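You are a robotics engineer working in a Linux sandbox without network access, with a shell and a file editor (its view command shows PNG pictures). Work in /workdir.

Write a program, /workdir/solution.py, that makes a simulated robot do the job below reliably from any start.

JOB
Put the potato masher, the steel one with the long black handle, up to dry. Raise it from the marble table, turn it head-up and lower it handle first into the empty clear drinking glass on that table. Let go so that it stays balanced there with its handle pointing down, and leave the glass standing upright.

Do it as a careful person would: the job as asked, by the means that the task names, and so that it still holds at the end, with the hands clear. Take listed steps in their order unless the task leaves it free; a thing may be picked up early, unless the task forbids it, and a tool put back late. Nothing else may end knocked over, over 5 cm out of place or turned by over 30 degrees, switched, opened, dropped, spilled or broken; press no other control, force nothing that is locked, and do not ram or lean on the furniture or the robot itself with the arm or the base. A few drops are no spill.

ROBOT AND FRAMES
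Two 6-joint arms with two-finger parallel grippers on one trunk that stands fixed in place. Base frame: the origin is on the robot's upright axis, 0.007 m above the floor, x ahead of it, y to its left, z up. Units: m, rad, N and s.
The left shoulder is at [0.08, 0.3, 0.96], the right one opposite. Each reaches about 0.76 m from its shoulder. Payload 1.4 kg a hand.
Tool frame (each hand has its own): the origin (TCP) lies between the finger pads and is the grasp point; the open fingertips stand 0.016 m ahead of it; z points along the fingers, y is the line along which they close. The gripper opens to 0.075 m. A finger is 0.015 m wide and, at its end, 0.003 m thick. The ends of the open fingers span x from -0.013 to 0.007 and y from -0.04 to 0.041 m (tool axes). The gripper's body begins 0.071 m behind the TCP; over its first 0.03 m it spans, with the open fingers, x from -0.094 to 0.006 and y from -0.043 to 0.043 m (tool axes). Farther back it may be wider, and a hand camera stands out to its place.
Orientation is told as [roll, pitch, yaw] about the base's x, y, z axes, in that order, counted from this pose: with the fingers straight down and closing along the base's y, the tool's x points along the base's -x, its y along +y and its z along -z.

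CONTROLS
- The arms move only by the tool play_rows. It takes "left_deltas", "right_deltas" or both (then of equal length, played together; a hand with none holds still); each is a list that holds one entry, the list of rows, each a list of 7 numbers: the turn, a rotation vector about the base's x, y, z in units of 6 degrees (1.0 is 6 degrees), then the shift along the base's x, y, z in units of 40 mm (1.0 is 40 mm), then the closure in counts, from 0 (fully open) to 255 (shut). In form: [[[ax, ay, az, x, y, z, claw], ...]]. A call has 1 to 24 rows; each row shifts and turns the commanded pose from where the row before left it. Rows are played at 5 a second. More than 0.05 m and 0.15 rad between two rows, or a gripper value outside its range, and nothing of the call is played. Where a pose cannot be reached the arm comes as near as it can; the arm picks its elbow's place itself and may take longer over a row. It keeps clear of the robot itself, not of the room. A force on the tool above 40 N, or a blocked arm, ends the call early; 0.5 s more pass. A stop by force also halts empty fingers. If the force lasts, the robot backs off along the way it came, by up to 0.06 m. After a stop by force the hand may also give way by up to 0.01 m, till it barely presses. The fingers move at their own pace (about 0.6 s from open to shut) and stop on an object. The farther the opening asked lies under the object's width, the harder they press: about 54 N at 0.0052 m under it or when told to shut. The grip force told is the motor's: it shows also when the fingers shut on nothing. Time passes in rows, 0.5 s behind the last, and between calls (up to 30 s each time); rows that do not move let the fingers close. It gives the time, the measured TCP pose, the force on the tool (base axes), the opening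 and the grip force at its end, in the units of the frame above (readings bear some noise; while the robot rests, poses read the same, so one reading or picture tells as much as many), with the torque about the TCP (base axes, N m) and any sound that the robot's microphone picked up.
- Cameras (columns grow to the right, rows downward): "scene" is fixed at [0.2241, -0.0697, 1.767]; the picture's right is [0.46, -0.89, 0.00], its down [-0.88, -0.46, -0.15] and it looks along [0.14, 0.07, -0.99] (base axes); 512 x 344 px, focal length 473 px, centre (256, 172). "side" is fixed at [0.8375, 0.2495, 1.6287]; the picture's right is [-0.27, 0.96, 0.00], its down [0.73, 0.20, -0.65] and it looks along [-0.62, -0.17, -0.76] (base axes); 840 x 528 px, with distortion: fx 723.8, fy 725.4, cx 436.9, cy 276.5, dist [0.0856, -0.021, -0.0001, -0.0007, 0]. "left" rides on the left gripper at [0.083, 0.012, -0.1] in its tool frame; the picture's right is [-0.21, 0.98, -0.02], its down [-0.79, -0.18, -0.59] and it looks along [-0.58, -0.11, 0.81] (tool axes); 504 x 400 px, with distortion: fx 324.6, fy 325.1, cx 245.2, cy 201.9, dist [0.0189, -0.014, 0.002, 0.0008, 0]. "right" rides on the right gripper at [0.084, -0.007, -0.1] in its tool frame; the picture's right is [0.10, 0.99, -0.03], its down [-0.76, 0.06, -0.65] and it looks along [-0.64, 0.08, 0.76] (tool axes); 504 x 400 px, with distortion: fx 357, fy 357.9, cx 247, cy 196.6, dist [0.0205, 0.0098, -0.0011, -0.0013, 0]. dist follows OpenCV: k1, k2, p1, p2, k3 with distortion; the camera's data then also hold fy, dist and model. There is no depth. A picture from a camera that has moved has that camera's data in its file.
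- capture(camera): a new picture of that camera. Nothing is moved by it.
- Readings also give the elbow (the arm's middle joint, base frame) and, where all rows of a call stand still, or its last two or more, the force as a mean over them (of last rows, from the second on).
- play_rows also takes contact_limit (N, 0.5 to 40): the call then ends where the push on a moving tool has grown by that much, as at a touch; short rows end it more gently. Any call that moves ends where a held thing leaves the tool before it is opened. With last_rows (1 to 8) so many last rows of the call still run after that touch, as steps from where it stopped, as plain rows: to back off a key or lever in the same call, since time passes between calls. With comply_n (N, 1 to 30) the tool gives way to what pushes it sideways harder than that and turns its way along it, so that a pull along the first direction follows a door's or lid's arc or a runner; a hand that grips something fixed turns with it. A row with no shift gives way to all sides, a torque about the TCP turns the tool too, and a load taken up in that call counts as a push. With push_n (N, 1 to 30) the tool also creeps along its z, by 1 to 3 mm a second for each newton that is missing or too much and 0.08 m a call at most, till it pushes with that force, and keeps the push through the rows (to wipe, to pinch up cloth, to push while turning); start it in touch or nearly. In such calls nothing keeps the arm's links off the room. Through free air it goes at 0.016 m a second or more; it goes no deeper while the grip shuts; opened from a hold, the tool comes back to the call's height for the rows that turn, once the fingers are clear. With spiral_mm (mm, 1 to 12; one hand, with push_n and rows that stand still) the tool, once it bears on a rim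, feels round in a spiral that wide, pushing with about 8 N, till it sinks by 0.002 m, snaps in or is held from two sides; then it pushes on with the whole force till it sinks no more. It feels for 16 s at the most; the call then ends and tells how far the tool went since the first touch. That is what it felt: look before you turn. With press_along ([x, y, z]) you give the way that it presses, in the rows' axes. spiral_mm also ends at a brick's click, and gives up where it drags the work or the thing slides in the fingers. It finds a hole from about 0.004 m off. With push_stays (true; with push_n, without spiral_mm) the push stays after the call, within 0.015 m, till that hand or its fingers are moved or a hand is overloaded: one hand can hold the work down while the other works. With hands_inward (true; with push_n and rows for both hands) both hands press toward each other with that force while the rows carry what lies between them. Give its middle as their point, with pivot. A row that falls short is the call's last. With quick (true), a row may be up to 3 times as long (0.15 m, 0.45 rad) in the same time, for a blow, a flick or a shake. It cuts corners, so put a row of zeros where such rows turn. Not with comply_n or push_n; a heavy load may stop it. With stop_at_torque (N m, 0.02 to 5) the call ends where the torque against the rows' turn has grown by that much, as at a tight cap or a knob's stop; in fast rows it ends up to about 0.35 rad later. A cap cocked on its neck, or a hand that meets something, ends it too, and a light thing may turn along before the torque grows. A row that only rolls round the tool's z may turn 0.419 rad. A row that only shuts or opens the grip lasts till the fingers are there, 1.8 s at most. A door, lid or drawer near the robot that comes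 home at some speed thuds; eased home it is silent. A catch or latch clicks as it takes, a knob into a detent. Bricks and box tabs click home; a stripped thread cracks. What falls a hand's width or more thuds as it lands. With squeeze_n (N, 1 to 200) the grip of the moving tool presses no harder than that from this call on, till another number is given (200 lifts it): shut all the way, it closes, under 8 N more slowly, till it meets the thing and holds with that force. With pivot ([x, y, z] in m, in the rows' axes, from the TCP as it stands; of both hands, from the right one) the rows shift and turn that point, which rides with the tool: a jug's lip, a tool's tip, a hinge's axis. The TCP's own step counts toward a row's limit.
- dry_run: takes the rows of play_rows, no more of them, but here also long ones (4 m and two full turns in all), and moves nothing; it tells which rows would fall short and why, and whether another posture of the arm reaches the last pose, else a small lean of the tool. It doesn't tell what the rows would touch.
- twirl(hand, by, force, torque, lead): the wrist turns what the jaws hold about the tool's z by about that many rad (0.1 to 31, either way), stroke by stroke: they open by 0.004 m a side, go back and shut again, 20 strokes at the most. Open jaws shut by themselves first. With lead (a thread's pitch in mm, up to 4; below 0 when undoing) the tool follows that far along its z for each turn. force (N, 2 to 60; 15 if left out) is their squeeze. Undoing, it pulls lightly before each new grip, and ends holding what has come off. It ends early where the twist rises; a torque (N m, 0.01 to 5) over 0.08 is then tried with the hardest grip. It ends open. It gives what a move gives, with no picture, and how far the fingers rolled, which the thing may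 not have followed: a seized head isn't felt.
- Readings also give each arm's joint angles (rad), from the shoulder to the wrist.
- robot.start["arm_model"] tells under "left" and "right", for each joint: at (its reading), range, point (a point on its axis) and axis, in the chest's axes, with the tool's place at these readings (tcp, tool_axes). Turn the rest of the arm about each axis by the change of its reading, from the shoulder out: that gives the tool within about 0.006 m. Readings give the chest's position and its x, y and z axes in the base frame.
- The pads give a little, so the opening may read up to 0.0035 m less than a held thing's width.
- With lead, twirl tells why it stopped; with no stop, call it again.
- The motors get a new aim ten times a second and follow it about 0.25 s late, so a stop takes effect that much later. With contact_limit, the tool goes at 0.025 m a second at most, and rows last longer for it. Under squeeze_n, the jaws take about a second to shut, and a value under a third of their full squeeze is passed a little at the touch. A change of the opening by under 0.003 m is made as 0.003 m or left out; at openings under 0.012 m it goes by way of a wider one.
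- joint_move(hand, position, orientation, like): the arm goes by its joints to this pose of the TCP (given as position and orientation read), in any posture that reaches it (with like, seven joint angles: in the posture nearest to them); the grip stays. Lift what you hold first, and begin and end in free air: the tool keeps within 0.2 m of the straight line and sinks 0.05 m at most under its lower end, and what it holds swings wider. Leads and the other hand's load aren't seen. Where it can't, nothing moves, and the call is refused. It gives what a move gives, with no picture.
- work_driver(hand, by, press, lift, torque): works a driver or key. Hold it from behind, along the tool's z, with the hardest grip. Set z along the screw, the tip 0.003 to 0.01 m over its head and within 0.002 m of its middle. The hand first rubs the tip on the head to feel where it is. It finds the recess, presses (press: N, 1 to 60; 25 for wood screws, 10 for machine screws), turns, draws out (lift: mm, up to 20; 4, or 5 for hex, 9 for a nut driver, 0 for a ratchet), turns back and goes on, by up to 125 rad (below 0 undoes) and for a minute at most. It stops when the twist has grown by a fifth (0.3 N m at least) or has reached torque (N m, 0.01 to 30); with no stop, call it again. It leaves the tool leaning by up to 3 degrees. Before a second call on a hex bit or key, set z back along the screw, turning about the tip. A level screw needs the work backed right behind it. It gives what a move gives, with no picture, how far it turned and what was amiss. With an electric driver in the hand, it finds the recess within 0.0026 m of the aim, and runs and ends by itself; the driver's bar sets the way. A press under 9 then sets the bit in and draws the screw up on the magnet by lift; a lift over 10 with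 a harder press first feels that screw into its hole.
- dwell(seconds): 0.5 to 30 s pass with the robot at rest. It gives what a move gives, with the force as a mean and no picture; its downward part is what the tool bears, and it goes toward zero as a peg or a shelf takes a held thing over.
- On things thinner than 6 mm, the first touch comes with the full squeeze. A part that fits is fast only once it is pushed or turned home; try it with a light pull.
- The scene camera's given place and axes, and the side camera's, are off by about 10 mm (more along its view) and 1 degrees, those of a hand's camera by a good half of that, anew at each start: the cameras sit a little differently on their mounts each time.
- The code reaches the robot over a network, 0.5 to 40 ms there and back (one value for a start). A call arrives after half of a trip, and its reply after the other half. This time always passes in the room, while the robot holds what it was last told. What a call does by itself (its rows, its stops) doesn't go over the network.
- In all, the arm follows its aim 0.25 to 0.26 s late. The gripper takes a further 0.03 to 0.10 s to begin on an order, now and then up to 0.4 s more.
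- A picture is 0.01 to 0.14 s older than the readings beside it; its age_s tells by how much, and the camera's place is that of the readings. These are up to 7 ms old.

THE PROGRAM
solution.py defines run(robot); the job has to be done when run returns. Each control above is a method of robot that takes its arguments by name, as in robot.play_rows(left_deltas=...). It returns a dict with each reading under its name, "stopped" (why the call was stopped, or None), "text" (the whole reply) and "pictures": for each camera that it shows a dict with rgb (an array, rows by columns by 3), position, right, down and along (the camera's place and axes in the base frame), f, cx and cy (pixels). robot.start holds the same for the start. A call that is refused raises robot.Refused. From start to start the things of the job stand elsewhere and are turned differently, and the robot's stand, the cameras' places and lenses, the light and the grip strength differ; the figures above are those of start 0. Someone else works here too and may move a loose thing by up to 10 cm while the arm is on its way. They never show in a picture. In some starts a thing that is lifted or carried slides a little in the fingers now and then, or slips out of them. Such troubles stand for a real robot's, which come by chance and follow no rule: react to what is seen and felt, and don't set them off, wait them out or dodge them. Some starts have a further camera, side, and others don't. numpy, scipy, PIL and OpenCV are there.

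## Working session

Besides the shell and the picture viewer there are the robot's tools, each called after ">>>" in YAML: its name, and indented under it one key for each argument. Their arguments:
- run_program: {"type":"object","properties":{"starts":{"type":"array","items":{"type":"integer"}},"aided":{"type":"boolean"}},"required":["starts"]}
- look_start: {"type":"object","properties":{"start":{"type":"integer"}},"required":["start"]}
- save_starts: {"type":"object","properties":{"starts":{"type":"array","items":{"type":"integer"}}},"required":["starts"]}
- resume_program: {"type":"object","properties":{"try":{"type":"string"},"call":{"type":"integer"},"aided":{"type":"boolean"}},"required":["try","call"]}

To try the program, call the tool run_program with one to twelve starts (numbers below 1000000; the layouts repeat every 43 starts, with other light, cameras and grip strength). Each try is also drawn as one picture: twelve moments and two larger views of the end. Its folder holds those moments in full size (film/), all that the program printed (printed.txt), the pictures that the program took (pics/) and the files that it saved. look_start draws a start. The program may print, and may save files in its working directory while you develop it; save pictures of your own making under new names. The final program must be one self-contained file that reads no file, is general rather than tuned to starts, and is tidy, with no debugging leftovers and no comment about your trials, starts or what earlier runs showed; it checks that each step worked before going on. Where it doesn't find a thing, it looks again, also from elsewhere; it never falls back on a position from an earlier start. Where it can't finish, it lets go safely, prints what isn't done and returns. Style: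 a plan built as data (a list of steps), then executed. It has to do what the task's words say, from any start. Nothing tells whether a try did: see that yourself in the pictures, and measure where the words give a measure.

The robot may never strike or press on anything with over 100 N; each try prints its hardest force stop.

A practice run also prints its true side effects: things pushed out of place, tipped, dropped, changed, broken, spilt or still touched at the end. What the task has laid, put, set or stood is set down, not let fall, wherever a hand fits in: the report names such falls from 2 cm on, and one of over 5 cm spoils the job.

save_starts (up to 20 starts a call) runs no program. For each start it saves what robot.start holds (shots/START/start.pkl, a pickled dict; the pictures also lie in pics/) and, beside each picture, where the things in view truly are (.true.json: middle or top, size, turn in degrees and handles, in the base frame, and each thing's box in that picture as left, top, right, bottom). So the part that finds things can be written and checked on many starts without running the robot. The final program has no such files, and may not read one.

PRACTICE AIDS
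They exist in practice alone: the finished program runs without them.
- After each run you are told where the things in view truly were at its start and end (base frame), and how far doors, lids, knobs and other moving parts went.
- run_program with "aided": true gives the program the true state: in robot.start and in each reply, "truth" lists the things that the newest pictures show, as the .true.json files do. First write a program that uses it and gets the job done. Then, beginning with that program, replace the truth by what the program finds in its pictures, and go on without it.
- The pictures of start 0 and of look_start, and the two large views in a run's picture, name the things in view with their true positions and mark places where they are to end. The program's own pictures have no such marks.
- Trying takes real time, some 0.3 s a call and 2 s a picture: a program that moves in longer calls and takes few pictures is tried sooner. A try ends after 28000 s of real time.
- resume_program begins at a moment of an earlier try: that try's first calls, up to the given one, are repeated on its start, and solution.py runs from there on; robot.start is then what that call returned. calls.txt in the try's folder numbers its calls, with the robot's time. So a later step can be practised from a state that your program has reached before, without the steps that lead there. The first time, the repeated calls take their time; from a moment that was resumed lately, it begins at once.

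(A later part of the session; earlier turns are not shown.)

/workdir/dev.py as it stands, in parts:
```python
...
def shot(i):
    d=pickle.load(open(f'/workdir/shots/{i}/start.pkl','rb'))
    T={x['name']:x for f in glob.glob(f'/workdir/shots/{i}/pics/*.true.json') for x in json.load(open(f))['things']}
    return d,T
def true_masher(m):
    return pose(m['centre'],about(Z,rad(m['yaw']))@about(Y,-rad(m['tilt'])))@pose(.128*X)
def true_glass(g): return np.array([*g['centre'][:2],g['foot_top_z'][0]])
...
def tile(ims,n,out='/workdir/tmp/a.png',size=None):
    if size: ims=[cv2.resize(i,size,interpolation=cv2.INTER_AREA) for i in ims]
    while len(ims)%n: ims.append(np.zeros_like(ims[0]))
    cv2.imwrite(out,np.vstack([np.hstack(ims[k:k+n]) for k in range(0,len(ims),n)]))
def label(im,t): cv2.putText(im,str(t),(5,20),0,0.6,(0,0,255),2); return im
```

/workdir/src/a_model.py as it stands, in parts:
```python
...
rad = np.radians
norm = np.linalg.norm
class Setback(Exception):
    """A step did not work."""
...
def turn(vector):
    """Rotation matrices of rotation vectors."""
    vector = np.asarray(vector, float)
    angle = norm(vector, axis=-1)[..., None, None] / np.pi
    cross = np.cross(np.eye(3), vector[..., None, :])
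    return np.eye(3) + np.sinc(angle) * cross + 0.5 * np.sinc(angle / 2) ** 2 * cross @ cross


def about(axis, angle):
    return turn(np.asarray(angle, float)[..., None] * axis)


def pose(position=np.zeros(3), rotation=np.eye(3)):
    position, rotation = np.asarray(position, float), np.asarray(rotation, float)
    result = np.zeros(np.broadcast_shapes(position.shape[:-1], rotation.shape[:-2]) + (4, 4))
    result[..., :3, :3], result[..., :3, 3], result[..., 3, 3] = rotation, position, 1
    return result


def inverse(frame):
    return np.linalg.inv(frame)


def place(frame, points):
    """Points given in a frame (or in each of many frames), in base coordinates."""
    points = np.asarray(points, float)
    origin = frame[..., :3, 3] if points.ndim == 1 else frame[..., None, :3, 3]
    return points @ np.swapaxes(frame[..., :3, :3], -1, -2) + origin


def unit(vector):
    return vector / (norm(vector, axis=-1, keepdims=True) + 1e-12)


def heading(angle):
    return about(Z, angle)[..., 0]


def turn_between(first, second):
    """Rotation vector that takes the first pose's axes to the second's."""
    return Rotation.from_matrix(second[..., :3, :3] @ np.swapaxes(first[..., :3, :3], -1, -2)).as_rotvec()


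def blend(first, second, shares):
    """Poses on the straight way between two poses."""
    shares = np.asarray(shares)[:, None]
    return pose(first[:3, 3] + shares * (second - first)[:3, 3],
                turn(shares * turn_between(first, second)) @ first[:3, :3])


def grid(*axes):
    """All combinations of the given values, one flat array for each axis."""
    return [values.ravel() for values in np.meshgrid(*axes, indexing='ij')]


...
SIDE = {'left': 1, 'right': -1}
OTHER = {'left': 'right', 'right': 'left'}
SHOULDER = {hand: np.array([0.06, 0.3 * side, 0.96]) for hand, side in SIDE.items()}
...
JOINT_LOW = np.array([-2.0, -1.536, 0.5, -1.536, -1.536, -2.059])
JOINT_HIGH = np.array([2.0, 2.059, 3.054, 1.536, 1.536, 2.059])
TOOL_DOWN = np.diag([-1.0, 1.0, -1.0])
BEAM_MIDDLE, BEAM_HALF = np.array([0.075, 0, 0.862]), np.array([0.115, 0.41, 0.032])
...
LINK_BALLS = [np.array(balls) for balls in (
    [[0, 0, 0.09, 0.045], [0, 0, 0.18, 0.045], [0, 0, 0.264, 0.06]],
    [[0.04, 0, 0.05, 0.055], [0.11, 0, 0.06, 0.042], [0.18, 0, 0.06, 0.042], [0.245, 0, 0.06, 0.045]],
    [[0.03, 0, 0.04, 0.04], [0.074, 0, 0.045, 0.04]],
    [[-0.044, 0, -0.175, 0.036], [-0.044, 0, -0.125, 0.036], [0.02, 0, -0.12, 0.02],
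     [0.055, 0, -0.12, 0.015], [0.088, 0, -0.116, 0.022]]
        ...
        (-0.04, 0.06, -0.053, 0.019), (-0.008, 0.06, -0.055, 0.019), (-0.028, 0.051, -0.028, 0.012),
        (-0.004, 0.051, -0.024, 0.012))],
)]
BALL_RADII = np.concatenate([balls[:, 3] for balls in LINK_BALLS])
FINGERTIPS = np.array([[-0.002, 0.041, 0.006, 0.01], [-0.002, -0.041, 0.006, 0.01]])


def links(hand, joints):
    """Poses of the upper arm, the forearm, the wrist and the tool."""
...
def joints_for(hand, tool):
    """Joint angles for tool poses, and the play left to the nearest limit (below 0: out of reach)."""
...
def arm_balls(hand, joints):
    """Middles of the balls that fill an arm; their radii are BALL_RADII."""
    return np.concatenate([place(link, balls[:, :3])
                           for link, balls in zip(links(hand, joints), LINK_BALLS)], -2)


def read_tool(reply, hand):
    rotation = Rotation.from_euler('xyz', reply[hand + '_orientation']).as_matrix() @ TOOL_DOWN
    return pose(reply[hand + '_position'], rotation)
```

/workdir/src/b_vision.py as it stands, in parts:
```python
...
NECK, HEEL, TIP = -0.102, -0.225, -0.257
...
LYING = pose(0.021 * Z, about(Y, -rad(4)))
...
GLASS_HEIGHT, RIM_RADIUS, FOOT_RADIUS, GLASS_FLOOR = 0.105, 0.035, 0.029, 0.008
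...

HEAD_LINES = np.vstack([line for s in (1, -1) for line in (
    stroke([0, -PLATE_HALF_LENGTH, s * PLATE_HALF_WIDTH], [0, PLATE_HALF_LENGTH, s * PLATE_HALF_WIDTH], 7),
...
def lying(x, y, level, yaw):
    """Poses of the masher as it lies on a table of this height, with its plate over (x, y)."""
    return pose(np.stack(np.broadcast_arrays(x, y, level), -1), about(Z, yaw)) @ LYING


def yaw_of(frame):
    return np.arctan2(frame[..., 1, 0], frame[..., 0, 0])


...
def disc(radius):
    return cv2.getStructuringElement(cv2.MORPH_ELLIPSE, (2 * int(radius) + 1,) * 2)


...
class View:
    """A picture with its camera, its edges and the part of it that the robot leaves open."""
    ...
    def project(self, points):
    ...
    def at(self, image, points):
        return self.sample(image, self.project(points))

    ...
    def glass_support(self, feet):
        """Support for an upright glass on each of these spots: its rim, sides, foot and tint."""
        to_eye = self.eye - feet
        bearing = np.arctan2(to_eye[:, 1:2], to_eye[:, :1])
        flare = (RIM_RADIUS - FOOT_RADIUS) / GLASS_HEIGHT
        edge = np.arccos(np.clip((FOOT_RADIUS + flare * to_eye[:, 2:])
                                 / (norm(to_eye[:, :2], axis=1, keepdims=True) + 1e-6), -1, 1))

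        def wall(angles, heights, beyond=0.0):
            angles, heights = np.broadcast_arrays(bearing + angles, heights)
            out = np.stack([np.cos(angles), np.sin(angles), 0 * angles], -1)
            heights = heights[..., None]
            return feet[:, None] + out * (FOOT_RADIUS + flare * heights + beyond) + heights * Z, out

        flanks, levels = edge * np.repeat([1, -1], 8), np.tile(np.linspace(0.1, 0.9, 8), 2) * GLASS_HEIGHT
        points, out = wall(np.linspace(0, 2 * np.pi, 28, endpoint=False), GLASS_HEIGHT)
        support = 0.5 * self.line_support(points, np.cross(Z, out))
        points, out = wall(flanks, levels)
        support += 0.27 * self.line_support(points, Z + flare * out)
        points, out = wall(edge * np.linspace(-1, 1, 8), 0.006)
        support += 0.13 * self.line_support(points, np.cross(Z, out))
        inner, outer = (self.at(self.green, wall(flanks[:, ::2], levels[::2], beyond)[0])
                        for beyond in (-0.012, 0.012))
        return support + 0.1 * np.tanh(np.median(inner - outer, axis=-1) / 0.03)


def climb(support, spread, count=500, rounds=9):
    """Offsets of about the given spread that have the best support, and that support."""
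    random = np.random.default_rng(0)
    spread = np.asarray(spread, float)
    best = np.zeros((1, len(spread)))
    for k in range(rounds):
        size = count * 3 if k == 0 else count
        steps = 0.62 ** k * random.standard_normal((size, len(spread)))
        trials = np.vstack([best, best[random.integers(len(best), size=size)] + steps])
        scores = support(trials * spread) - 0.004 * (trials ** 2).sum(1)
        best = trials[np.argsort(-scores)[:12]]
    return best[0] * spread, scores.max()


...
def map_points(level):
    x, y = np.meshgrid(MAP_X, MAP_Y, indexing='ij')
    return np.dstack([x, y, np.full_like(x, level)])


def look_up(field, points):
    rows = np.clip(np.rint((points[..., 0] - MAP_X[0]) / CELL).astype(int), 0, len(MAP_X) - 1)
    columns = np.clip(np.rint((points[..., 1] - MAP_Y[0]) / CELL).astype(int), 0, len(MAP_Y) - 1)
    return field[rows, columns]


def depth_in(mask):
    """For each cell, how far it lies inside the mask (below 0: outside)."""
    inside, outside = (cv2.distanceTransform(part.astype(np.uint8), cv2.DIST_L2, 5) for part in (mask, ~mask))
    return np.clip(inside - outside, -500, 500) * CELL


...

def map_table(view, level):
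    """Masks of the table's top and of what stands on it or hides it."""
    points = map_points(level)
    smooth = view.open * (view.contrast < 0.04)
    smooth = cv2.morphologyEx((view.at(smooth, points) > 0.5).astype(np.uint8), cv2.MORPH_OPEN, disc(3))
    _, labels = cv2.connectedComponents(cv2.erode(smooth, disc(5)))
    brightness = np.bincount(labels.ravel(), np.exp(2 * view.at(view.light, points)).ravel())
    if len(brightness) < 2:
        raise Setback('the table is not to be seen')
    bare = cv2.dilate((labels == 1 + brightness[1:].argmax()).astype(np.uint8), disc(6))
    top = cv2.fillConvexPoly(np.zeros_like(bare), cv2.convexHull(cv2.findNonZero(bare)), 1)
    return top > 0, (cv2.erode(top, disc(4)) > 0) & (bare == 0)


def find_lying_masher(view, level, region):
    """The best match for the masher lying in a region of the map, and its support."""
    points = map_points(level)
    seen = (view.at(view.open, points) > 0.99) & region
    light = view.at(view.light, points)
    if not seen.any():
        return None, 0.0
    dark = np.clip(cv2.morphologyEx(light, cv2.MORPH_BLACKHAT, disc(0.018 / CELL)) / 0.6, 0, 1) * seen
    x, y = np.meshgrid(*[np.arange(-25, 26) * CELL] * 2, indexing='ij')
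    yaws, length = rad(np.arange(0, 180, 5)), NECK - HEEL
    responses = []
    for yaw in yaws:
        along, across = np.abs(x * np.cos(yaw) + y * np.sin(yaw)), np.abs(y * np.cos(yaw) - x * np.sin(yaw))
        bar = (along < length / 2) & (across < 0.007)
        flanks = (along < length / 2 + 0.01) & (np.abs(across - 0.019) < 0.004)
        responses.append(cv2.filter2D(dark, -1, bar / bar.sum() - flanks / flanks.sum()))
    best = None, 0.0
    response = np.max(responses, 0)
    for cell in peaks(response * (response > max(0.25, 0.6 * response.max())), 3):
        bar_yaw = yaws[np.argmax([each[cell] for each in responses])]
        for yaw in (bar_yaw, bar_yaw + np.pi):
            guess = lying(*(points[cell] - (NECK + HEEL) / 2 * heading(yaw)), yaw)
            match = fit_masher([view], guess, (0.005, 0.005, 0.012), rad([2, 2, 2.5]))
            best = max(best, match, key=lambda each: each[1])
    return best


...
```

View /workdir/tmp/a.png

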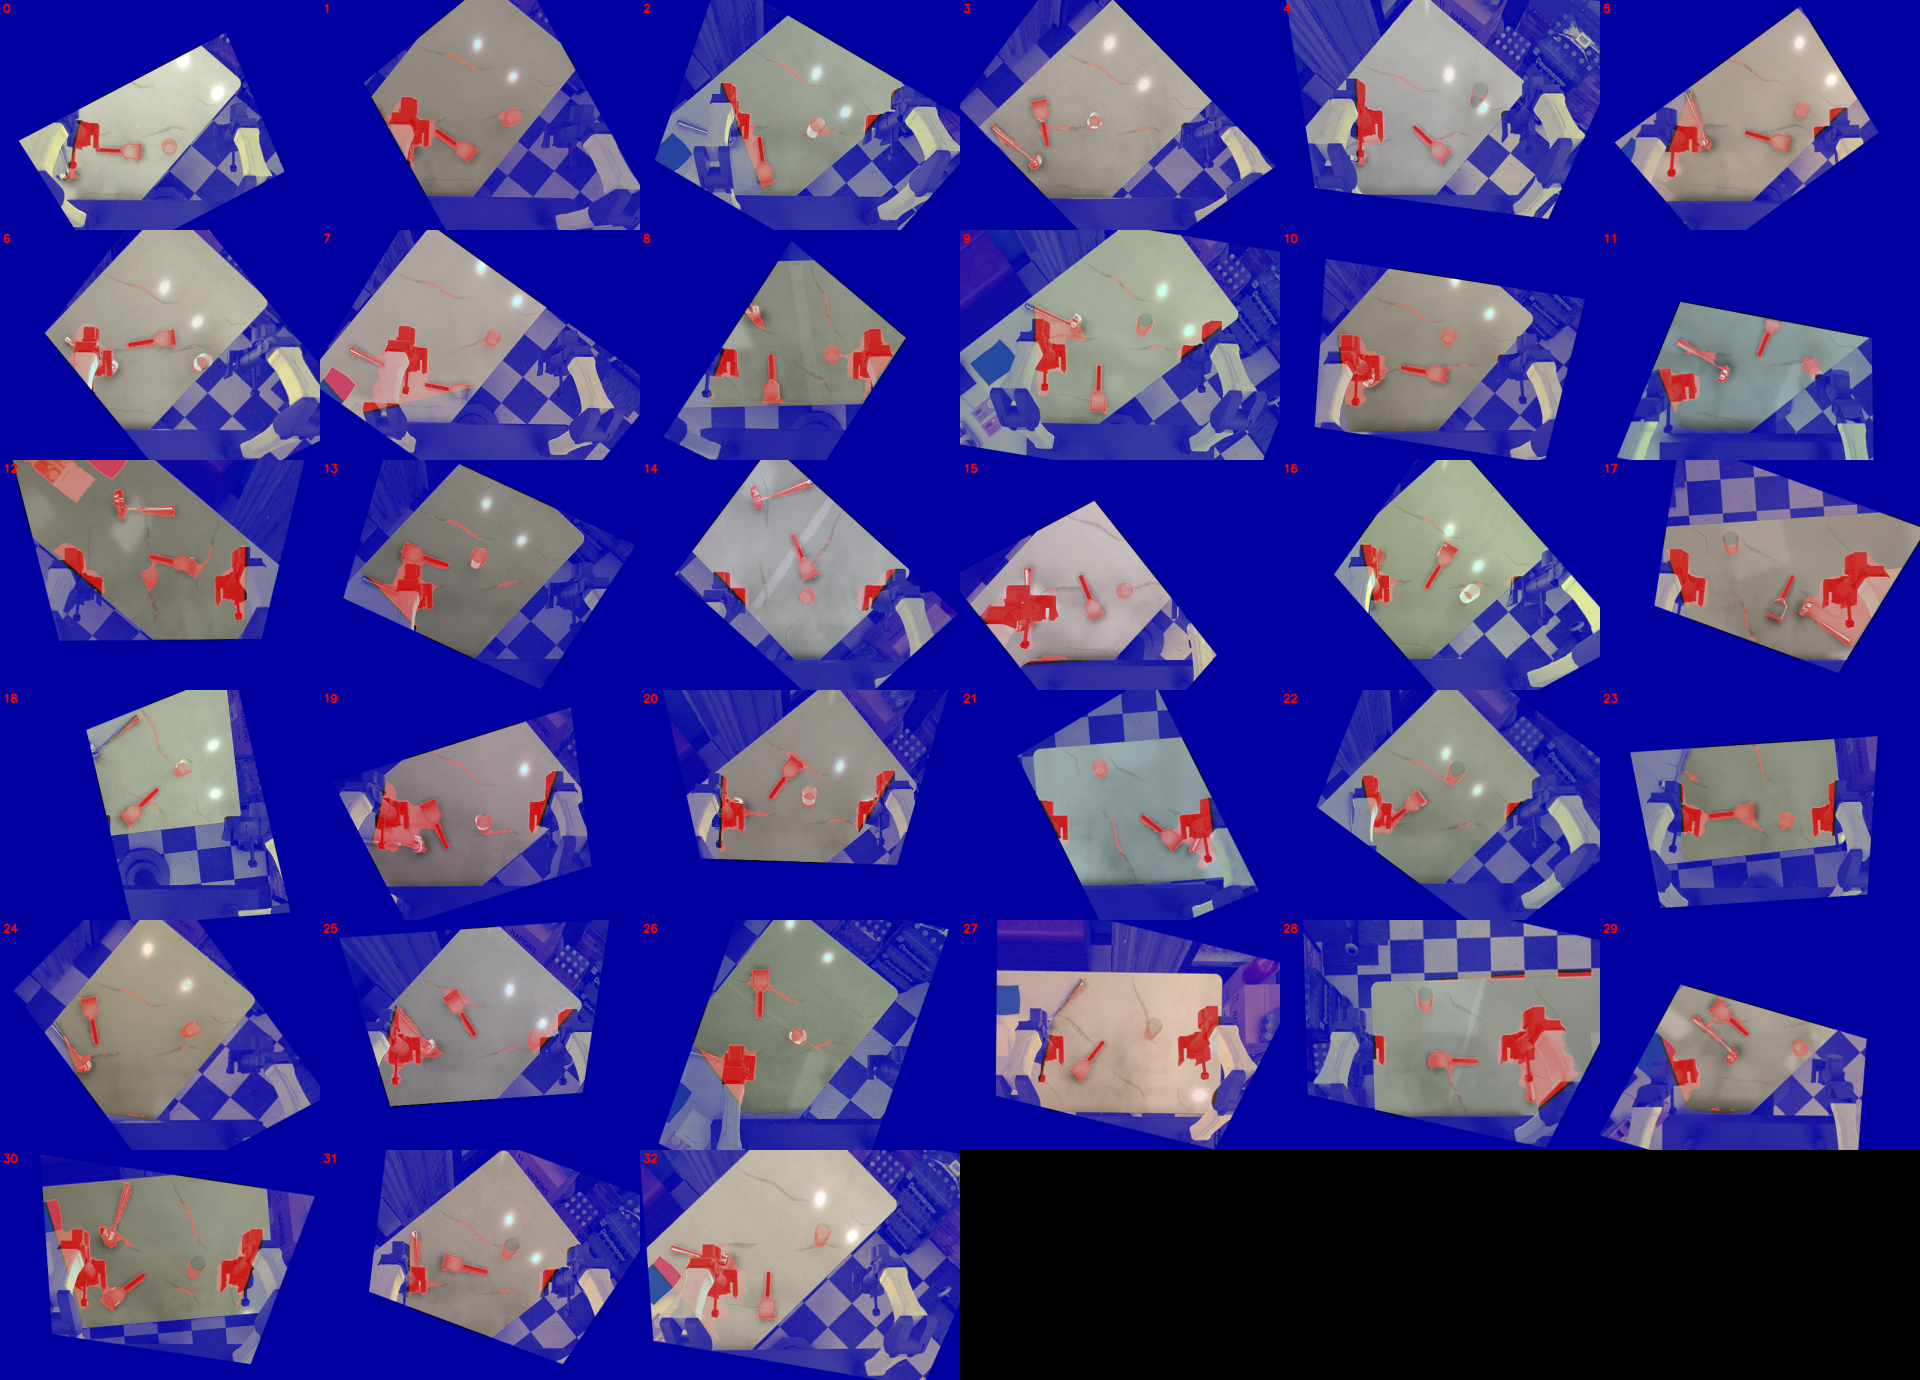

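```bash
cd /workdir && python - <<'E'
import re
s=open('src/b_vision.py').read()
old=s[s.index("def map_table"):s.index("def find_lying_masher")]
new='''def map_table(view, level):
    """Masks of the table's top and of what stands on it or hides it."""
    points = map_points(level)
    contrast = np.where(view.at(view.open, points) > 0.5, view.at(view.contrast, points), 1)
    smooth = cv2.morphologyEx((contrast < 0.04).astype(np.uint8), cv2.MORPH_OPEN, disc(3))
    _, labels = cv2.connectedComponents(cv2.erode(smooth, disc(5)))
    brightness = np.bincount(labels.ravel(), np.exp(2 * view.at(view.light, points)).ravel())
    if len(brightness) < 2:
        raise Setback('the table is not to be seen')
    bare = cv2.dilate((labels == 1 + brightness[1:].argmax()).astype(np.uint8), disc(6))
    top = cv2.fillConvexPoly(np.zeros_like(bare), cv2.convexHull(cv2.findNonZero(bare)), 1) > 0
    covered = (depth_in(top) > 0.015) & (bare == 0)
    return top, covered & (depth_in(covered & (contrast > 0.085)) > -0.015)


'''
s=s.replace(old,new)
s=s.replace('''def yaw_of(frame):
    return np.arctan2(frame[..., 1, 0], frame[..., 0, 0])
''','''def laid_flat(masher, kept):
    """The masher's pose without stray tilt; the point of its axis at x = kept stays where it is."""
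    flat = lying(0, 0, 0, bearing_of(masher[:3, 0]))
    return pose(place(masher, kept * X) - place(flat, kept * X)) @ flat
''')
s=s.replace('''HEAD_LINES =''','''MASHER_BALLS = np.array([[x, 0, 0, 0.012] for x in np.linspace(TIP + 0.01, NECK, 6)]
                        + [[x, y, 0, 0.02] for x in (-0.012, -0.06) for y in (-0.022, 0.022)])
HEAD_LINES =''',1)
s=s.replace("np.arctan2(to_eye[:, 1:2], to_eye[:, :1])","bearing_of(to_eye)[:, None]")
open('src/b_vision.py','w').write(s)
s=open('src/a_model.py').read()
s=s.replace('''def turn_between''','''def bearing_of(vector):
    return np.arctan2(vector[..., 1], vector[..., 0])


def turn_between''',1)
s=s.replace('''        (-0.004, 0.051, -0.024, 0.012))],''','''        (-0.004, 0.051, -0.024, 0.012), (-0.003, 0.041, 0.006, 0.01))],''')
s=s.replace('''FINGERTIPS = np.array([[-0.002, 0.041, 0.006, 0.01], [-0.002, -0.041, 0.006, 0.01]])
''','''FINGERTIP = 0.016
''')
open('src/a_model.py','w').write(s)
E
cat > src/c_plan.py <<'E'
# ---------------------------------------------------------------- planning

CLUTTER_HEIGHT = 0.09  # taken for all other things on the table
LEAST_PLAY = 0.08
HOVER, LIFT = 0.1, 0.035
LEAN = rad(15)


def outside(*gaps):
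    """Distance to a solid, from the gaps to it along axes that stand square to each other."""
    gaps = np.array(gaps)
    return norm(np.maximum(gaps, 0), axis=0) + np.minimum(gaps.max(0), 0)


def between(middles, radii, balls):
    """The least gap between each set of balls and the fixed balls (rows of x, y, z, radius)."""
    squares = (middles ** 2).sum(-1)[..., None] - 2 * middles @ balls[:, :3].T + (balls[:, :3] ** 2).sum(-1)
    return ((np.sqrt(np.maximum(squares, 0)) - balls[:, 3]).min(-1) - radii).min(-1)


def as_balls(middles, radii):
    return np.column_stack([middles.reshape(-1, 3), np.resize(radii, middles.size // 3)])


class Room:
    """The table and what the hands have to keep clear of."""

    def __init__(self, level, top, things):
        self.level, self.on_table, self.from_things = level, depth_in(top), -depth_in(things)
        self.shift = np.zeros(3)
        self.glass = None

    def move(self, shift):
        self.shift, self.glass, self.level = self.shift + shift, self.glass + shift, self.level + shift[2]

    def inland(self, points):
        """How far points lie inside the table's edge."""
        return look_up(self.on_table, points - self.shift)

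    def elbow_room(self, points):
        """How far points lie from the other things, seen from above."""
        return look_up(self.from_things, points - self.shift)

    def clearance(self, middles, radii):
        """The least gap between each set of balls and the things, the glass and the trunk."""
        height = middles[..., 2] - self.level
        gaps = [outside(self.elbow_room(middles), height - CLUTTER_HEIGHT) + 0.01,
                outside(*np.moveaxis(np.abs(middles - BEAM_MIDDLE) - BEAM_HALF, -1, 0))]
        if self.glass is not None:
            beside = norm((middles - self.glass)[..., :2], axis=-1) - RIM_RADIUS
            gaps.append(outside(beside, height - GLASS_HEIGHT))
        return (np.min(gaps, 0) - radii).min(-1)

    def masher_clearance(self, mashers):
        middles = place(mashers, MASHER_BALLS[:, :3])
        return np.minimum(self.clearance(middles, MASHER_BALLS[:, 3]), self.inland(middles).min(-1))


def grips_at(spots, twist, pitches):
    """Tool poses in the lying masher's frame that have the fingertips on the table, and their pitch."""
    spot, flip, pitch = grid(spots, [0, np.pi], rad(pitches))
    points = spot[:, None] * X
    points[:, 2] = FINGERTIP - place(LYING, points)[:, 2]
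    return pose(points, TOOL_DOWN @ about(Z, twist + flip) @ about(Y, -pitch)), pitch


PLATE_GRIPS, PLATE_PITCH = grips_at([0.0], np.pi / 2, [-10, 0, 10, 20, 30, 38])
HANDLE_GRIPS, HANDLE_PITCH = grips_at([-0.122, -0.15, -0.18, -0.205], 0, [-20, -10, 0, 10, 20, 28, 36])
Grasp = namedtuple('Grasp', 'hand grip spot')  # spot: where to lay the masher, or None for the glass


def hovering(tools, back=HOVER):
    """The pose from which the hand goes down to a grasp: drawn back and up."""
    return pose(back * unit(Z - tools[..., :3, 2])) @ tools


def rate_grasps(room, hand, tools):
    """From 0 (barely possible) to 1 (ample reach and room) for each of these tool poses."""
    stations = np.array([tools, pose(LIFT * Z) @ tools, hovering(tools)])
    rating = (joints_for(hand, stations)[1].min(0) - LEAST_PLAY) / 0.25
    reached, balls = rating > 0, LINK_BALLS[-1]
    gap = room.clearance(place(stations[:, reached], balls[:, :3]), balls[:, 3]).min(0)
    rating[reached] = np.minimum(rating[reached], (gap - 0.01) / 0.04)
    return np.minimum(rating, 1)


def plan_route(hand, glass, up):
    """The best tool poses that lead the handle into the glass, and their rating.

    They hold the tip over the rim, under the rim, near the floor with the masher leaning, and on the
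    floor. The sign up tells whether the tool's y points to the masher's head.
    """
    swing, entry, side = grid(rad([0, -20, 20, -40, 40]), rad([0, 8, 15]), rad([0, -45, 45, -90, 90]))
    outward = bearing_of(glass - SHOULDER[hand])
    ahead, lean_way = heading(outward + swing), heading(outward + swing + side)
    upright = np.stack([np.cross(up * Z, ahead), up * Z + 0 * ahead, ahead], -1)
    reaching, leaning = entry[:, None] * np.cross(heading(outward), Z), LEAN * np.cross(Z, lean_way)
    tips = [(GLASS_HEIGHT + 0.05) * Z, (GLASS_HEIGHT - 0.03) * Z, 0.03 * Z - 0.01 * lean_way, -0.01 * lean_way]
    tilts = turn([reaching, reaching / 2, leaning, leaning])
    routes = np.array([pose(glass + tip - TIP * tilt[..., 2], tilt @ upright) for tip, tilt in zip(tips, tilts)])
    rating = np.minimum((joints_for(hand, routes)[1].min(0) - LEAST_PLAY) / 0.25, 1)
    rating *= np.where(rating > 0, 1 - 0.2 * np.abs(swing) - 1.5 * entry - 0.12 * np.abs(side), 1)
    return routes[:, rating.argmax()], rating.max()


def rate_plate_grasps(room, mashers):
    """Ratings, by hand, masher pose and grip, for taking the masher by its plate to the glass."""
    ratings = []
    for hand in SIDE:
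        onward = np.where(PLATE_GRIPS[:, 0, 1] > 0, *(plan_route(hand, room.glass, up)[1] for up in (1, -1)))
        rating = rate_grasps(room, hand, mashers[:, None] @ PLATE_GRIPS)
        ratings.append(np.minimum(rating, onward) * (1 - 0.4 * np.abs(PLATE_PITCH - 0.1)))
    return np.array(ratings)


def plan_shift(room, masher, to_beat):
    """A grasp by which the masher can be laid where its plate is easier to take, or None."""
    x, y, yaw = grid(np.arange(0.32, 0.72, 0.04), np.arange(-0.4, 0.41, 0.04), rad(np.arange(0, 360, 15)))
    spots = lying(x, y, room.level, yaw)
    spots[:, :3, 3] -= NECK * heading(yaw)
    spots = spots[room.masher_clearance(spots) > 0.045]
    if not len(spots):
        return None
    worth = rate_plate_grasps(room, spots).max((0, 2))
    spots, worth = spots[worth > to_beat], worth[worth > to_beat]
    ends = np.array([[0, 0, 0], TIP * X])
    travel = norm(place(spots, ends) - place(masher, ends), axis=-1).sum(-1)
    grips = np.concatenate([HANDLE_GRIPS, PLATE_GRIPS])
    poise = 1 - 0.4 * np.abs(np.concatenate([HANDLE_PITCH, PLATE_PITCH])) - 3 * np.maximum(NECK - grips[:, 0, 3], 0)
    options = []
    for hand in SIDE:
        for grip, ease in zip(grips, rate_grasps(room, hand, masher @ grips) * poise):
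            if ease > 0:
                there = rate_grasps(room, hand, spots @ grip)
                merit = worth + np.minimum(ease, there) - travel
                options += [(merit[k], Grasp(hand, grip, spots[k])) for k in np.flatnonzero(there > 0)]
    shares, balls = np.linspace(0, 1, 16), LINK_BALLS[-1]
    for _, grasp in sorted(options, key=lambda option: -option[0])[:4000]:
        tools = blend(masher @ grasp.grip, grasp.spot @ grasp.grip, shares)
        gaps = room.masher_clearance(tools @ inverse(grasp.grip)), room.clearance(place(tools, balls[:, :3]), balls[:, 3])
        if (all(gap.min() >= min(0.03, gap[0] - 0.003) for gap in gaps)
                and joints_for(grasp.hand, pose(LIFT * Z) @ tools)[1].min() > LEAST_PLAY):
            return grasp
    return None


def plan_grasp(room, masher):
    """The next grasp: by the plate if that leads to the glass with ease, else one that shifts the masher."""
    ratings = rate_plate_grasps(room, masher[None])[:, 0]
    hand, grip = np.unravel_index(ratings.argmax(), ratings.shape)
    direct = Grasp(list(SIDE)[hand], PLATE_GRIPS[grip], None) if ratings.max() > 0 else None
    grasp = direct if ratings.max() > 0.5 else plan_shift(room, masher, ratings.max() + 0.2) or direct
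    if grasp is None:
        raise Setback('no hand can take the masher to the glass')
    return grasp


def plan_way(room, hand, start, goal, fixed, grip=None):
    """Tool poses along a curve in joint space that keeps the arm and what it holds in the clear."""
    first, last = joints_for(hand, start)[0], joints_for(hand, goal)[0]
    radii = BALL_RADII if grip is None else np.concatenate([BALL_RADII, MASHER_BALLS[:, 3]])

    def curves(bends, count):
        shares = np.linspace(0, 1, count)[:, None]
        return first + shares * (last - first) + np.sin(np.pi * shares * [1, 2, 3]) @ bends.reshape(-1, 3, 6)

    def examine(joints):
        middles, tools = arm_balls(hand, joints), links(hand, joints)[-1]
        overhang = np.zeros(joints.shape[:-1])
        if grip is not None:
            mashers = tools @ inverse(grip)
            middles = np.concatenate([middles, place(mashers, MASHER_BALLS[:, :3])], -2)
            overhang = np.maximum(0.08 - room.inland(place(mashers, NECK * X)), 0)
        gap = np.min([room.clearance(middles, radii), between(middles, radii, fixed),
                      (middles[..., 2] - radii).min(-1) - room.level], 0)
        play = np.minimum(np.minimum(joints - JOINT_LOW, JOINT_HIGH - joints).min(-1), joints_for(hand, tools)[1])
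        length = norm(np.diff(middles, axis=-3), axis=-1).max(-1).sum(-1)
        return gap, play, length + 3 * overhang.mean(-1)

    def merit(bends):
        gap, play, cost = examine(curves(bends, 26))
        want = np.maximum(0.05 - gap, 0) + 0.3 * np.maximum(0.15 - play, 0)
        return -cost - 30 * want.mean(-1) - 30 * want.max(-1)

    def fits(bends, least_gap, least_play):
        gap, play, _ = examine(curves(bends, 60)[0])
        return (gap.min() > min(least_gap, gap[0], gap[-1]) - 0.004
                and play.min() > min(least_play, play[0], play[-1]) - 0.02)

    bends = np.zeros(18)
    if grip is not None or not fits(bends, 0.045, 0.12):
        for width, count in ((0.25, 80), (0.5, 300)):
            bends, _ = climb(merit, np.repeat([width, width / 2, width / 4], 6), count, 14, 0.8)
            if fits(bends, 0.02, 0.05):
                break
        else:
            raise Setback(f'there is no clear way for the {hand} arm')
    return links(hand, curves(bends, 120)[0])[-1]


def plan_vantages(room, hand, lens, marks, fixed):
    """Tool poses from which the hand's camera sees the marks, with their lines of sight and merit.

    The lens is an earlier view of that camera with the tool's pose in it; it tells what the fingers hide.
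    """
    view, tool = lens
    bearing, slope, distance, roll = grid(rad(np.arange(0, 360, 10)), rad([30, 40, 50, 62, 75]),
                                          [0.28, 0.35, 0.43], rad(np.arange(0, 360, 20)))
    axes = about(Z, bearing) @ about(Y, slope + np.pi / 2) @ about(Z, roll)
    cameras = pose(marks.mean(0) - distance[:, None] * axes[..., 2], axes @ about(X, -rad(12)))
    tools = cameras @ inverse(view.frame) @ tool
    joints, play = joints_for(hand, tools)
    cameras, tools, joints, play, distance, sights = (
        values[play > 0.15] for values in (cameras, tools, joints, play, distance, axes[..., 2]))
    middles, eyes = arm_balls(hand, joints), cameras[:, None, :3, 3]
    gap = np.min([room.clearance(middles, BALL_RADII), between(middles, BALL_RADII, fixed),
                  (middles[..., 2] - BALL_RADII).min(-1) - room.level - GLASS_HEIGHT], 0)
    merit = np.zeros(len(tools))
    if len(tools):
        shown = view.at(view.open, place(view.frame @ inverse(cameras), marks)).mean(-1)
        rays = marks - eyes
        behind = eyes + rays * (room.level - eyes[..., 2:]) / np.minimum(rays[..., 2:], -0.01)
        plain = (np.minimum(room.inland(behind), room.elbow_room(behind)) > 0.01).mean(-1)
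        merit = 3 * shown + 1.5 * plain + np.minimum(play, 0.3) + 10 * np.minimum(gap, 0.07) - 1.5 * distance
    return tools[gap > 0.035], sights[gap > 0.035], merit[gap > 0.035]


E
python - <<'E'
s=open('/workdir/src/b_vision.py').read()
s=s.replace("def climb(support, spread, count=500, rounds=9):","def climb(support, spread, count=500, rounds=9, shrink=0.62):").replace("0.62 ** k","shrink ** k")
open('/workdir/src/b_vision.py','w').write(s)
E
cat > tmp/t3.py <<'E'
exec(open('/workdir/dev.py').read())
ims=[]
def ring(c,r,n=8): return c+r*heading(np.arange(n)*2*np.pi/n)
for i in range(33):
    d,T=shot(i); t0=time.time()
    tools={h:read_tool(d,h) for h in SIDE}
    v=View('scene',d['pictures']['scene'],tools,1.0)
    top,things=map_table(v,.76); P=map_points(.76)
    Mt=laid_flat(true_masher(T['potato masher']),0); gt=true_glass(T['juice glass'])
    things[:]=False
    if 'ladle' in T:
        l=T['ladle']; Q=(P-l['centre'])@about(Z,rad(l['yaw'])); things=((abs(Q[...,0])<.155)&(abs(Q[...,1])<.015))|(np.hypot(Q[...,0]-.12,Q[...,1])<.045)
    top=depth_in(top)>-.03
    room=Room(gt[2],top,things); room.glass=gt
    r=rate_plate_grasps(room,Mt[None])[:,0]
    txt=f'{i} direct {r.max(1).round(2)} route {[round(float(plan_route(h,gt,1)[1]),2) for h in SIDE]}'
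    try:
      for k in range(3):
        g=plan_grasp(room,Mt)
        if g.spot is None: break
        txt+=f' shift {g.hand} x{g.grip[0,3]:.2f} p{np.degrees(np.arccos(-g.grip[2,2])):.0f} ease {rate_grasps(room,g.hand,(Mt@g.grip)[None])[0]:.2f} d{norm((g.spot@g.grip-Mt@g.grip)[:3,3]):.2f} yaw{np.degrees(turn_between(Mt,g.spot)[2]):.0f}'; Mt=g.spot
      t1=time.time()
      route,_=plan_route(g.hand,gt,np.sign(g.grip[0,1])); o=OTHER[g.hand]
      fixed=as_balls(arm_balls(o,[SIDE[o]*1.3,0,1.8,.7,0,0]),BALL_RADII)
      way=plan_way(room,g.hand,pose(.05*Z)@Mt@g.grip,route[0],fixed,g.grip); t2=time.time()
      M=way@inverse(g.grip); B=place(M,MASHER_BALLS[:,:3])
      txt+=f' | {g.hand} gap {room.clearance(B,MASHER_BALLS[:,3]).min():.3f} low {B[...,2].min()-gt[2]:.3f} inl {room.inland(place(M,NECK*X)).min():.2f}'
      marks=np.vstack([ring(gt,.05),ring(gt+GLASS_HEIGHT*Z,.055),ring(gt+.19*Z,.02,6),ring(gt+.26*Z,.02,3)])
      fixed=np.vstack([as_balls(arm_balls(g.hand,joints_for(g.hand,route)[0]),BALL_RADII),as_balls(place(route@inverse(g.grip),MASHER_BALLS[:,:3]),MASHER_BALLS[:,3])])
      tl,si,me=plan_vantages(room,o,(View(o,d['pictures'][o],{o:tools[o]},.3),tools[o]),marks,fixed)
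      k=me.argmax(); ang=np.degrees(np.arccos(np.clip(si@si[k],-1,1))); j=(me+np.minimum(ang,45)*.04-9*(ang<28)).argmax()
      txt+=f' van {len(me)} {me[k]:.1f} {me[j]:.1f} ang {ang[j]:.0f} el {np.degrees(np.arcsin(-si[[k,j],2])).round()} t {t1-t0:.1f} {t2-t1:.1f} {time.time()-t2:.1f}'
    except Setback as e: txt+=' FAIL '+str(e)
    print(txt,flush=True)
E
python tmp/t3.py
```

```text
0 direct [0.7  0.57] route [1.0, 1.0] | left gap 0.048 low 0.054 inl 0.09 van 229 4.9 4.5 ang 43 el [50. 50.] t 0.1 0.9 0.1
1 direct [0.97 0.6 ] route [1.0, 1.0] | left gap 0.048 low 0.054 inl 0.13 van 248 5.0 4.8 ang 36 el [50. 30.] t 0.0 0.8 0.1
2 direct [-0.12 -0.76] route [1.0, 1.0] shift left x-0.12 p10 ease 0.84 d0.07 yaw22 | left gap 0.048 low 0.054 inl 0.13 van 208 4.8 4.7 ang 45 el [62. 30.] t 0.2 0.8 0.1
3 direct [-1.91 -8.75] route [1.0, 1.0] shift left x-0.15 p0 ease 0.93 d0.11 yaw34 | left gap 0.047 low 0.054 inl 0.31 van 150 4.9 4.2 ang 42 el [50. 30.] t 0.2 0.8 0.0
4 direct [0.49 0.97] route [0.5, 1.0] | right gap 0.043 low 0.054 inl 0.15 van 73 4.4 4.0 ang 42 el [50. 30.] t 0.1 0.8 0.0
5 direct [0.5 0.9] route [0.6, 1.0] | right gap 0.048 low 0.054 inl 0.17 van 86 4.7 4.1 ang 36 el [50. 30.] t 0.1 0.9 0.0
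6 direct [-1.3   0.58] route [1.0, 1.0] | right gap 0.048 low 0.054 inl 0.09 van 167 4.7 4.5 ang 30 el [50. 30.] t 0.1 0.8 0.0
7 direct [0.56 0.11] route [1.0, 1.0] | left gap 0.048 low 0.054 inl 0.03 van 177 4.9 4.8 ang 45 el [30. 62.] t 0.0 0.8 0.1
8 direct [0.6  0.51] route [1.0, 1.0] | left gap 0.048 low 0.054 inl 0.16 van 205 4.9 4.5 ang 42 el [50. 40.] t 0.0 0.9 0.1
9 direct [-0.53 -0.91] route [0.6, 1.0] shift left x-0.12 p0 ease 1.00 d0.08 yaw46 | right gap 0.045 low 0.054 inl 0.16 van 81 4.8 4.4 ang 36 el [50. 30.] t 0.3 0.8 0.0
10 direct [0.9  0.94] route [1.0, 1.0] | right gap 0.047 low 0.054 inl 0.23 van 115 4.7 4.2 ang 42 el [50. 30.] t 0.0 0.9 0.0
11 direct [-7.41 -2.92] route [0.74, 1.0] shift left x-0.15 p36 ease 0.72 d0.24 yaw-21 | right gap 0.048 low 0.054 inl 0.13 van 94 4.7 4.0 ang 36 el [50. 30.] t 0.1 0.8 0.0
12 direct [-3.19  0.77] route [1.0, 1.0] | right gap 0.047 low 0.054 inl 0.24 van 153 4.9 4.2 ang 42 el [50. 30.] t 0.0 0.9 0.0
13 direct [ -0.56 -10.78] route [1.0, 0.91] FAIL no hand can take the masher to the glass
14 direct [-0.27 -2.55] route [1.0, 1.0] FAIL no hand can take the masher to the glass
15 direct [0.97 0.3 ] route [1.0, 1.0] | left gap 0.048 low 0.054 inl 0.19 van 224 4.9 4.5 ang 42 el [50. 30.] t 0.0 0.8 0.1
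16 direct [-6.38 -2.13] route [1.0, 1.0] shift left x-0.12 p36 ease 1.00 d0.19 yaw61 | left gap 0.048 low 0.054 inl 0.14 van 200 4.9 4.8 ang 42 el [40. 50.] t 0.2 0.8 0.1
17 direct [0.83 0.2 ] route [1.0, 0.2] | left gap 0.048 low 0.054 inl 0.18 van 78 4.4 4.0 ang 42 el [40. 30.] t 0.0 0.7 0.0
18 direct [0.2  0.41] route [0.2, 0.81] shift left x0.00 p10 ease 1.00 d0.04 yaw-14 | right gap 0.046 low 0.054 inl 0.10 van 47 4.6 4.4 ang 42 el [30. 40.] t 0.1 0.8 0.0
19 direct [ 0.9  -4.34] route [1.0, 1.0] | left gap 0.048 low 0.054 inl 0.21 van 212 4.9 4.7 ang 37 el [50. 50.] t 0.0 0.8 0.1
20 direct [-6.67 -4.9 ] route [1.0, 1.0] shift left x-0.20 p36 ease 0.57 d0.29 yaw82 | left gap 0.048 low 0.054 inl 0.17 van 153 4.8 4.4 ang 49 el [50. 30.] t 0.2 0.8 0.0
21 direct [-1.04 -0.08] route [0.81, 0.2] shift right x-0.12 p10 ease 1.00 d0.08 yaw-20 | left gap 0.048 low 0.054 inl 0.19 van 42 4.4 4.0 ang 42 el [40. 30.] t 0.3 0.8 0.0
22 direct [ 0.47 -1.04] route [0.6, 0.93] shift left x-0.12 p10 ease 1.00 d0.13 yaw-37 | right gap 0.047 low 0.054 inl 0.20 van 140 4.7 4.4 ang 42 el [50. 30.] t 0.2 1.0 0.0
23 direct [0.83 0.73] route [1.0, 1.0] | left gap 0.048 low 0.054 inl 0.15 van 208 4.9 4.6 ang 55 el [62. 40.] t 0.1 0.9 0.1
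24 direct [ -5.77 -11.74] route [0.91, 1.0] shift left x-0.12 p36 ease 0.87 d0.28 yaw-10 | left gap 0.048 low 0.054 inl 0.22 van 177 5.0 4.6 ang 36 el [50. 30.] t 0.3 0.9 0.0
25 direct [-3.47 -9.92] route [0.6, 1.0] shift right x-0.20 p36 ease 0.25 d0.27 yaw58 | right gap 0.048 low 0.054 inl 0.09 van 102 4.5 3.9 ang 36 el [50. 30.] t 0.2 0.9 0.0
26 direct [ -8.93 -11.2 ] route [1.0, 1.0] shift left x-0.20 p36 ease 0.87 d0.24 yaw31 | left gap 0.048 low 0.054 inl 0.26 van 160 4.9 4.3 ang 42 el [50. 30.] t 0.1 0.9 0.0
27 direct [0.79 0.77] route [0.81, 1.0] | left gap 0.047 low 0.054 inl 0.26 van 162 4.8 4.4 ang 36 el [50. 30.] t 0.1 0.9 0.1
28 direct [0.85 0.43] route [0.88, 0.44] | left gap 0.048 low 0.054 inl 0.18 van 64 4.5 3.9 ang 30 el [50. 30.] t 0.1 0.9 0.0
29 direct [-1.04 -8.72] route [0.91, 1.0] FAIL no hand can take the masher to the glass
30 direct [ 0.97 -1.04] route [1.0, 1.0] | left gap 0.047 low 0.054 inl 0.17 van 144 4.7 4.4 ang 36 el [40. 50.] t 0.1 0.8 0.1
31 direct [ 0.54 -3.73] route [0.6, 1.0] | left gap 0.047 low 0.054 inl 0.29 van 177 4.9 4.3 ang 42 el [50. 30.] t 0.1 0.9 0.1
32 direct [0.2  0.84] route [0.2, 0.93] | right gap 0.048 low 0.054 inl 0.12 van 43 4.7 4.5 ang 42 el [40. 30.] t 0.1 0.9 0.0
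```

```bash
cd /workdir && python - <<'E'
import json,glob
for i in (0,29,17):
    print([x for x in json.load(open(f'shots/{i}/pics/000_scene.true.json'))['things'] if x['name']=='ladle'])
E
cat > tmp/t4.py <<'E'
exec(open('/workdir/dev.py').read())
ims=[]
for i in (29,17,19,21,3,25):
    d,T=shot(i)
    v=View('side',d['pictures']['side'],{},1.0); u=v.project(np.array(T['ladle']['centre'])).astype(int)
    im=cv2.copyMakeBorder(d['pictures']['side']['rgb'][...,::-1],300,300,300,300,0)
    ims.append(label(im[u[1]+170:u[1]+430,u[0]+100:u[0]+500].copy(),i))
tile(ims,3)
E
python tmp/t4.py
```

```text
[{'name': 'ladle', 'centre': [0.398, 0.489, 0.796], 'size': [0.309, 0.082, 0.087], 'yaw': -162.0, 'tilt': 0, 'foot_top_z': [0.753, 0.84], 'handles': [[0.452, 0.505, 0.77]], 'box': [26, 51, 74, 125]}]
[{'name': 'ladle', 'centre': [0.541, 0.218, 0.798], 'size': [0.309, 0.082, 0.087], 'yaw': -131.0, 'tilt': 0, 'foot_top_z': [0.754, 0.841], 'handles': [[0.579, 0.259, 0.771]], 'box': [305, 189, 446, 273]}]
[{'name': 'ladle', 'centre': [0.334, -0.32, 0.801], 'size': [0.309, 0.082, 0.087], 'yaw': 55.0, 'tilt': 0, 'foot_top_z': [0.758, 0.845], 'handles': [[0.301, -0.365, 0.775]], 'box': [349, 198, 499, 264]}]
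```

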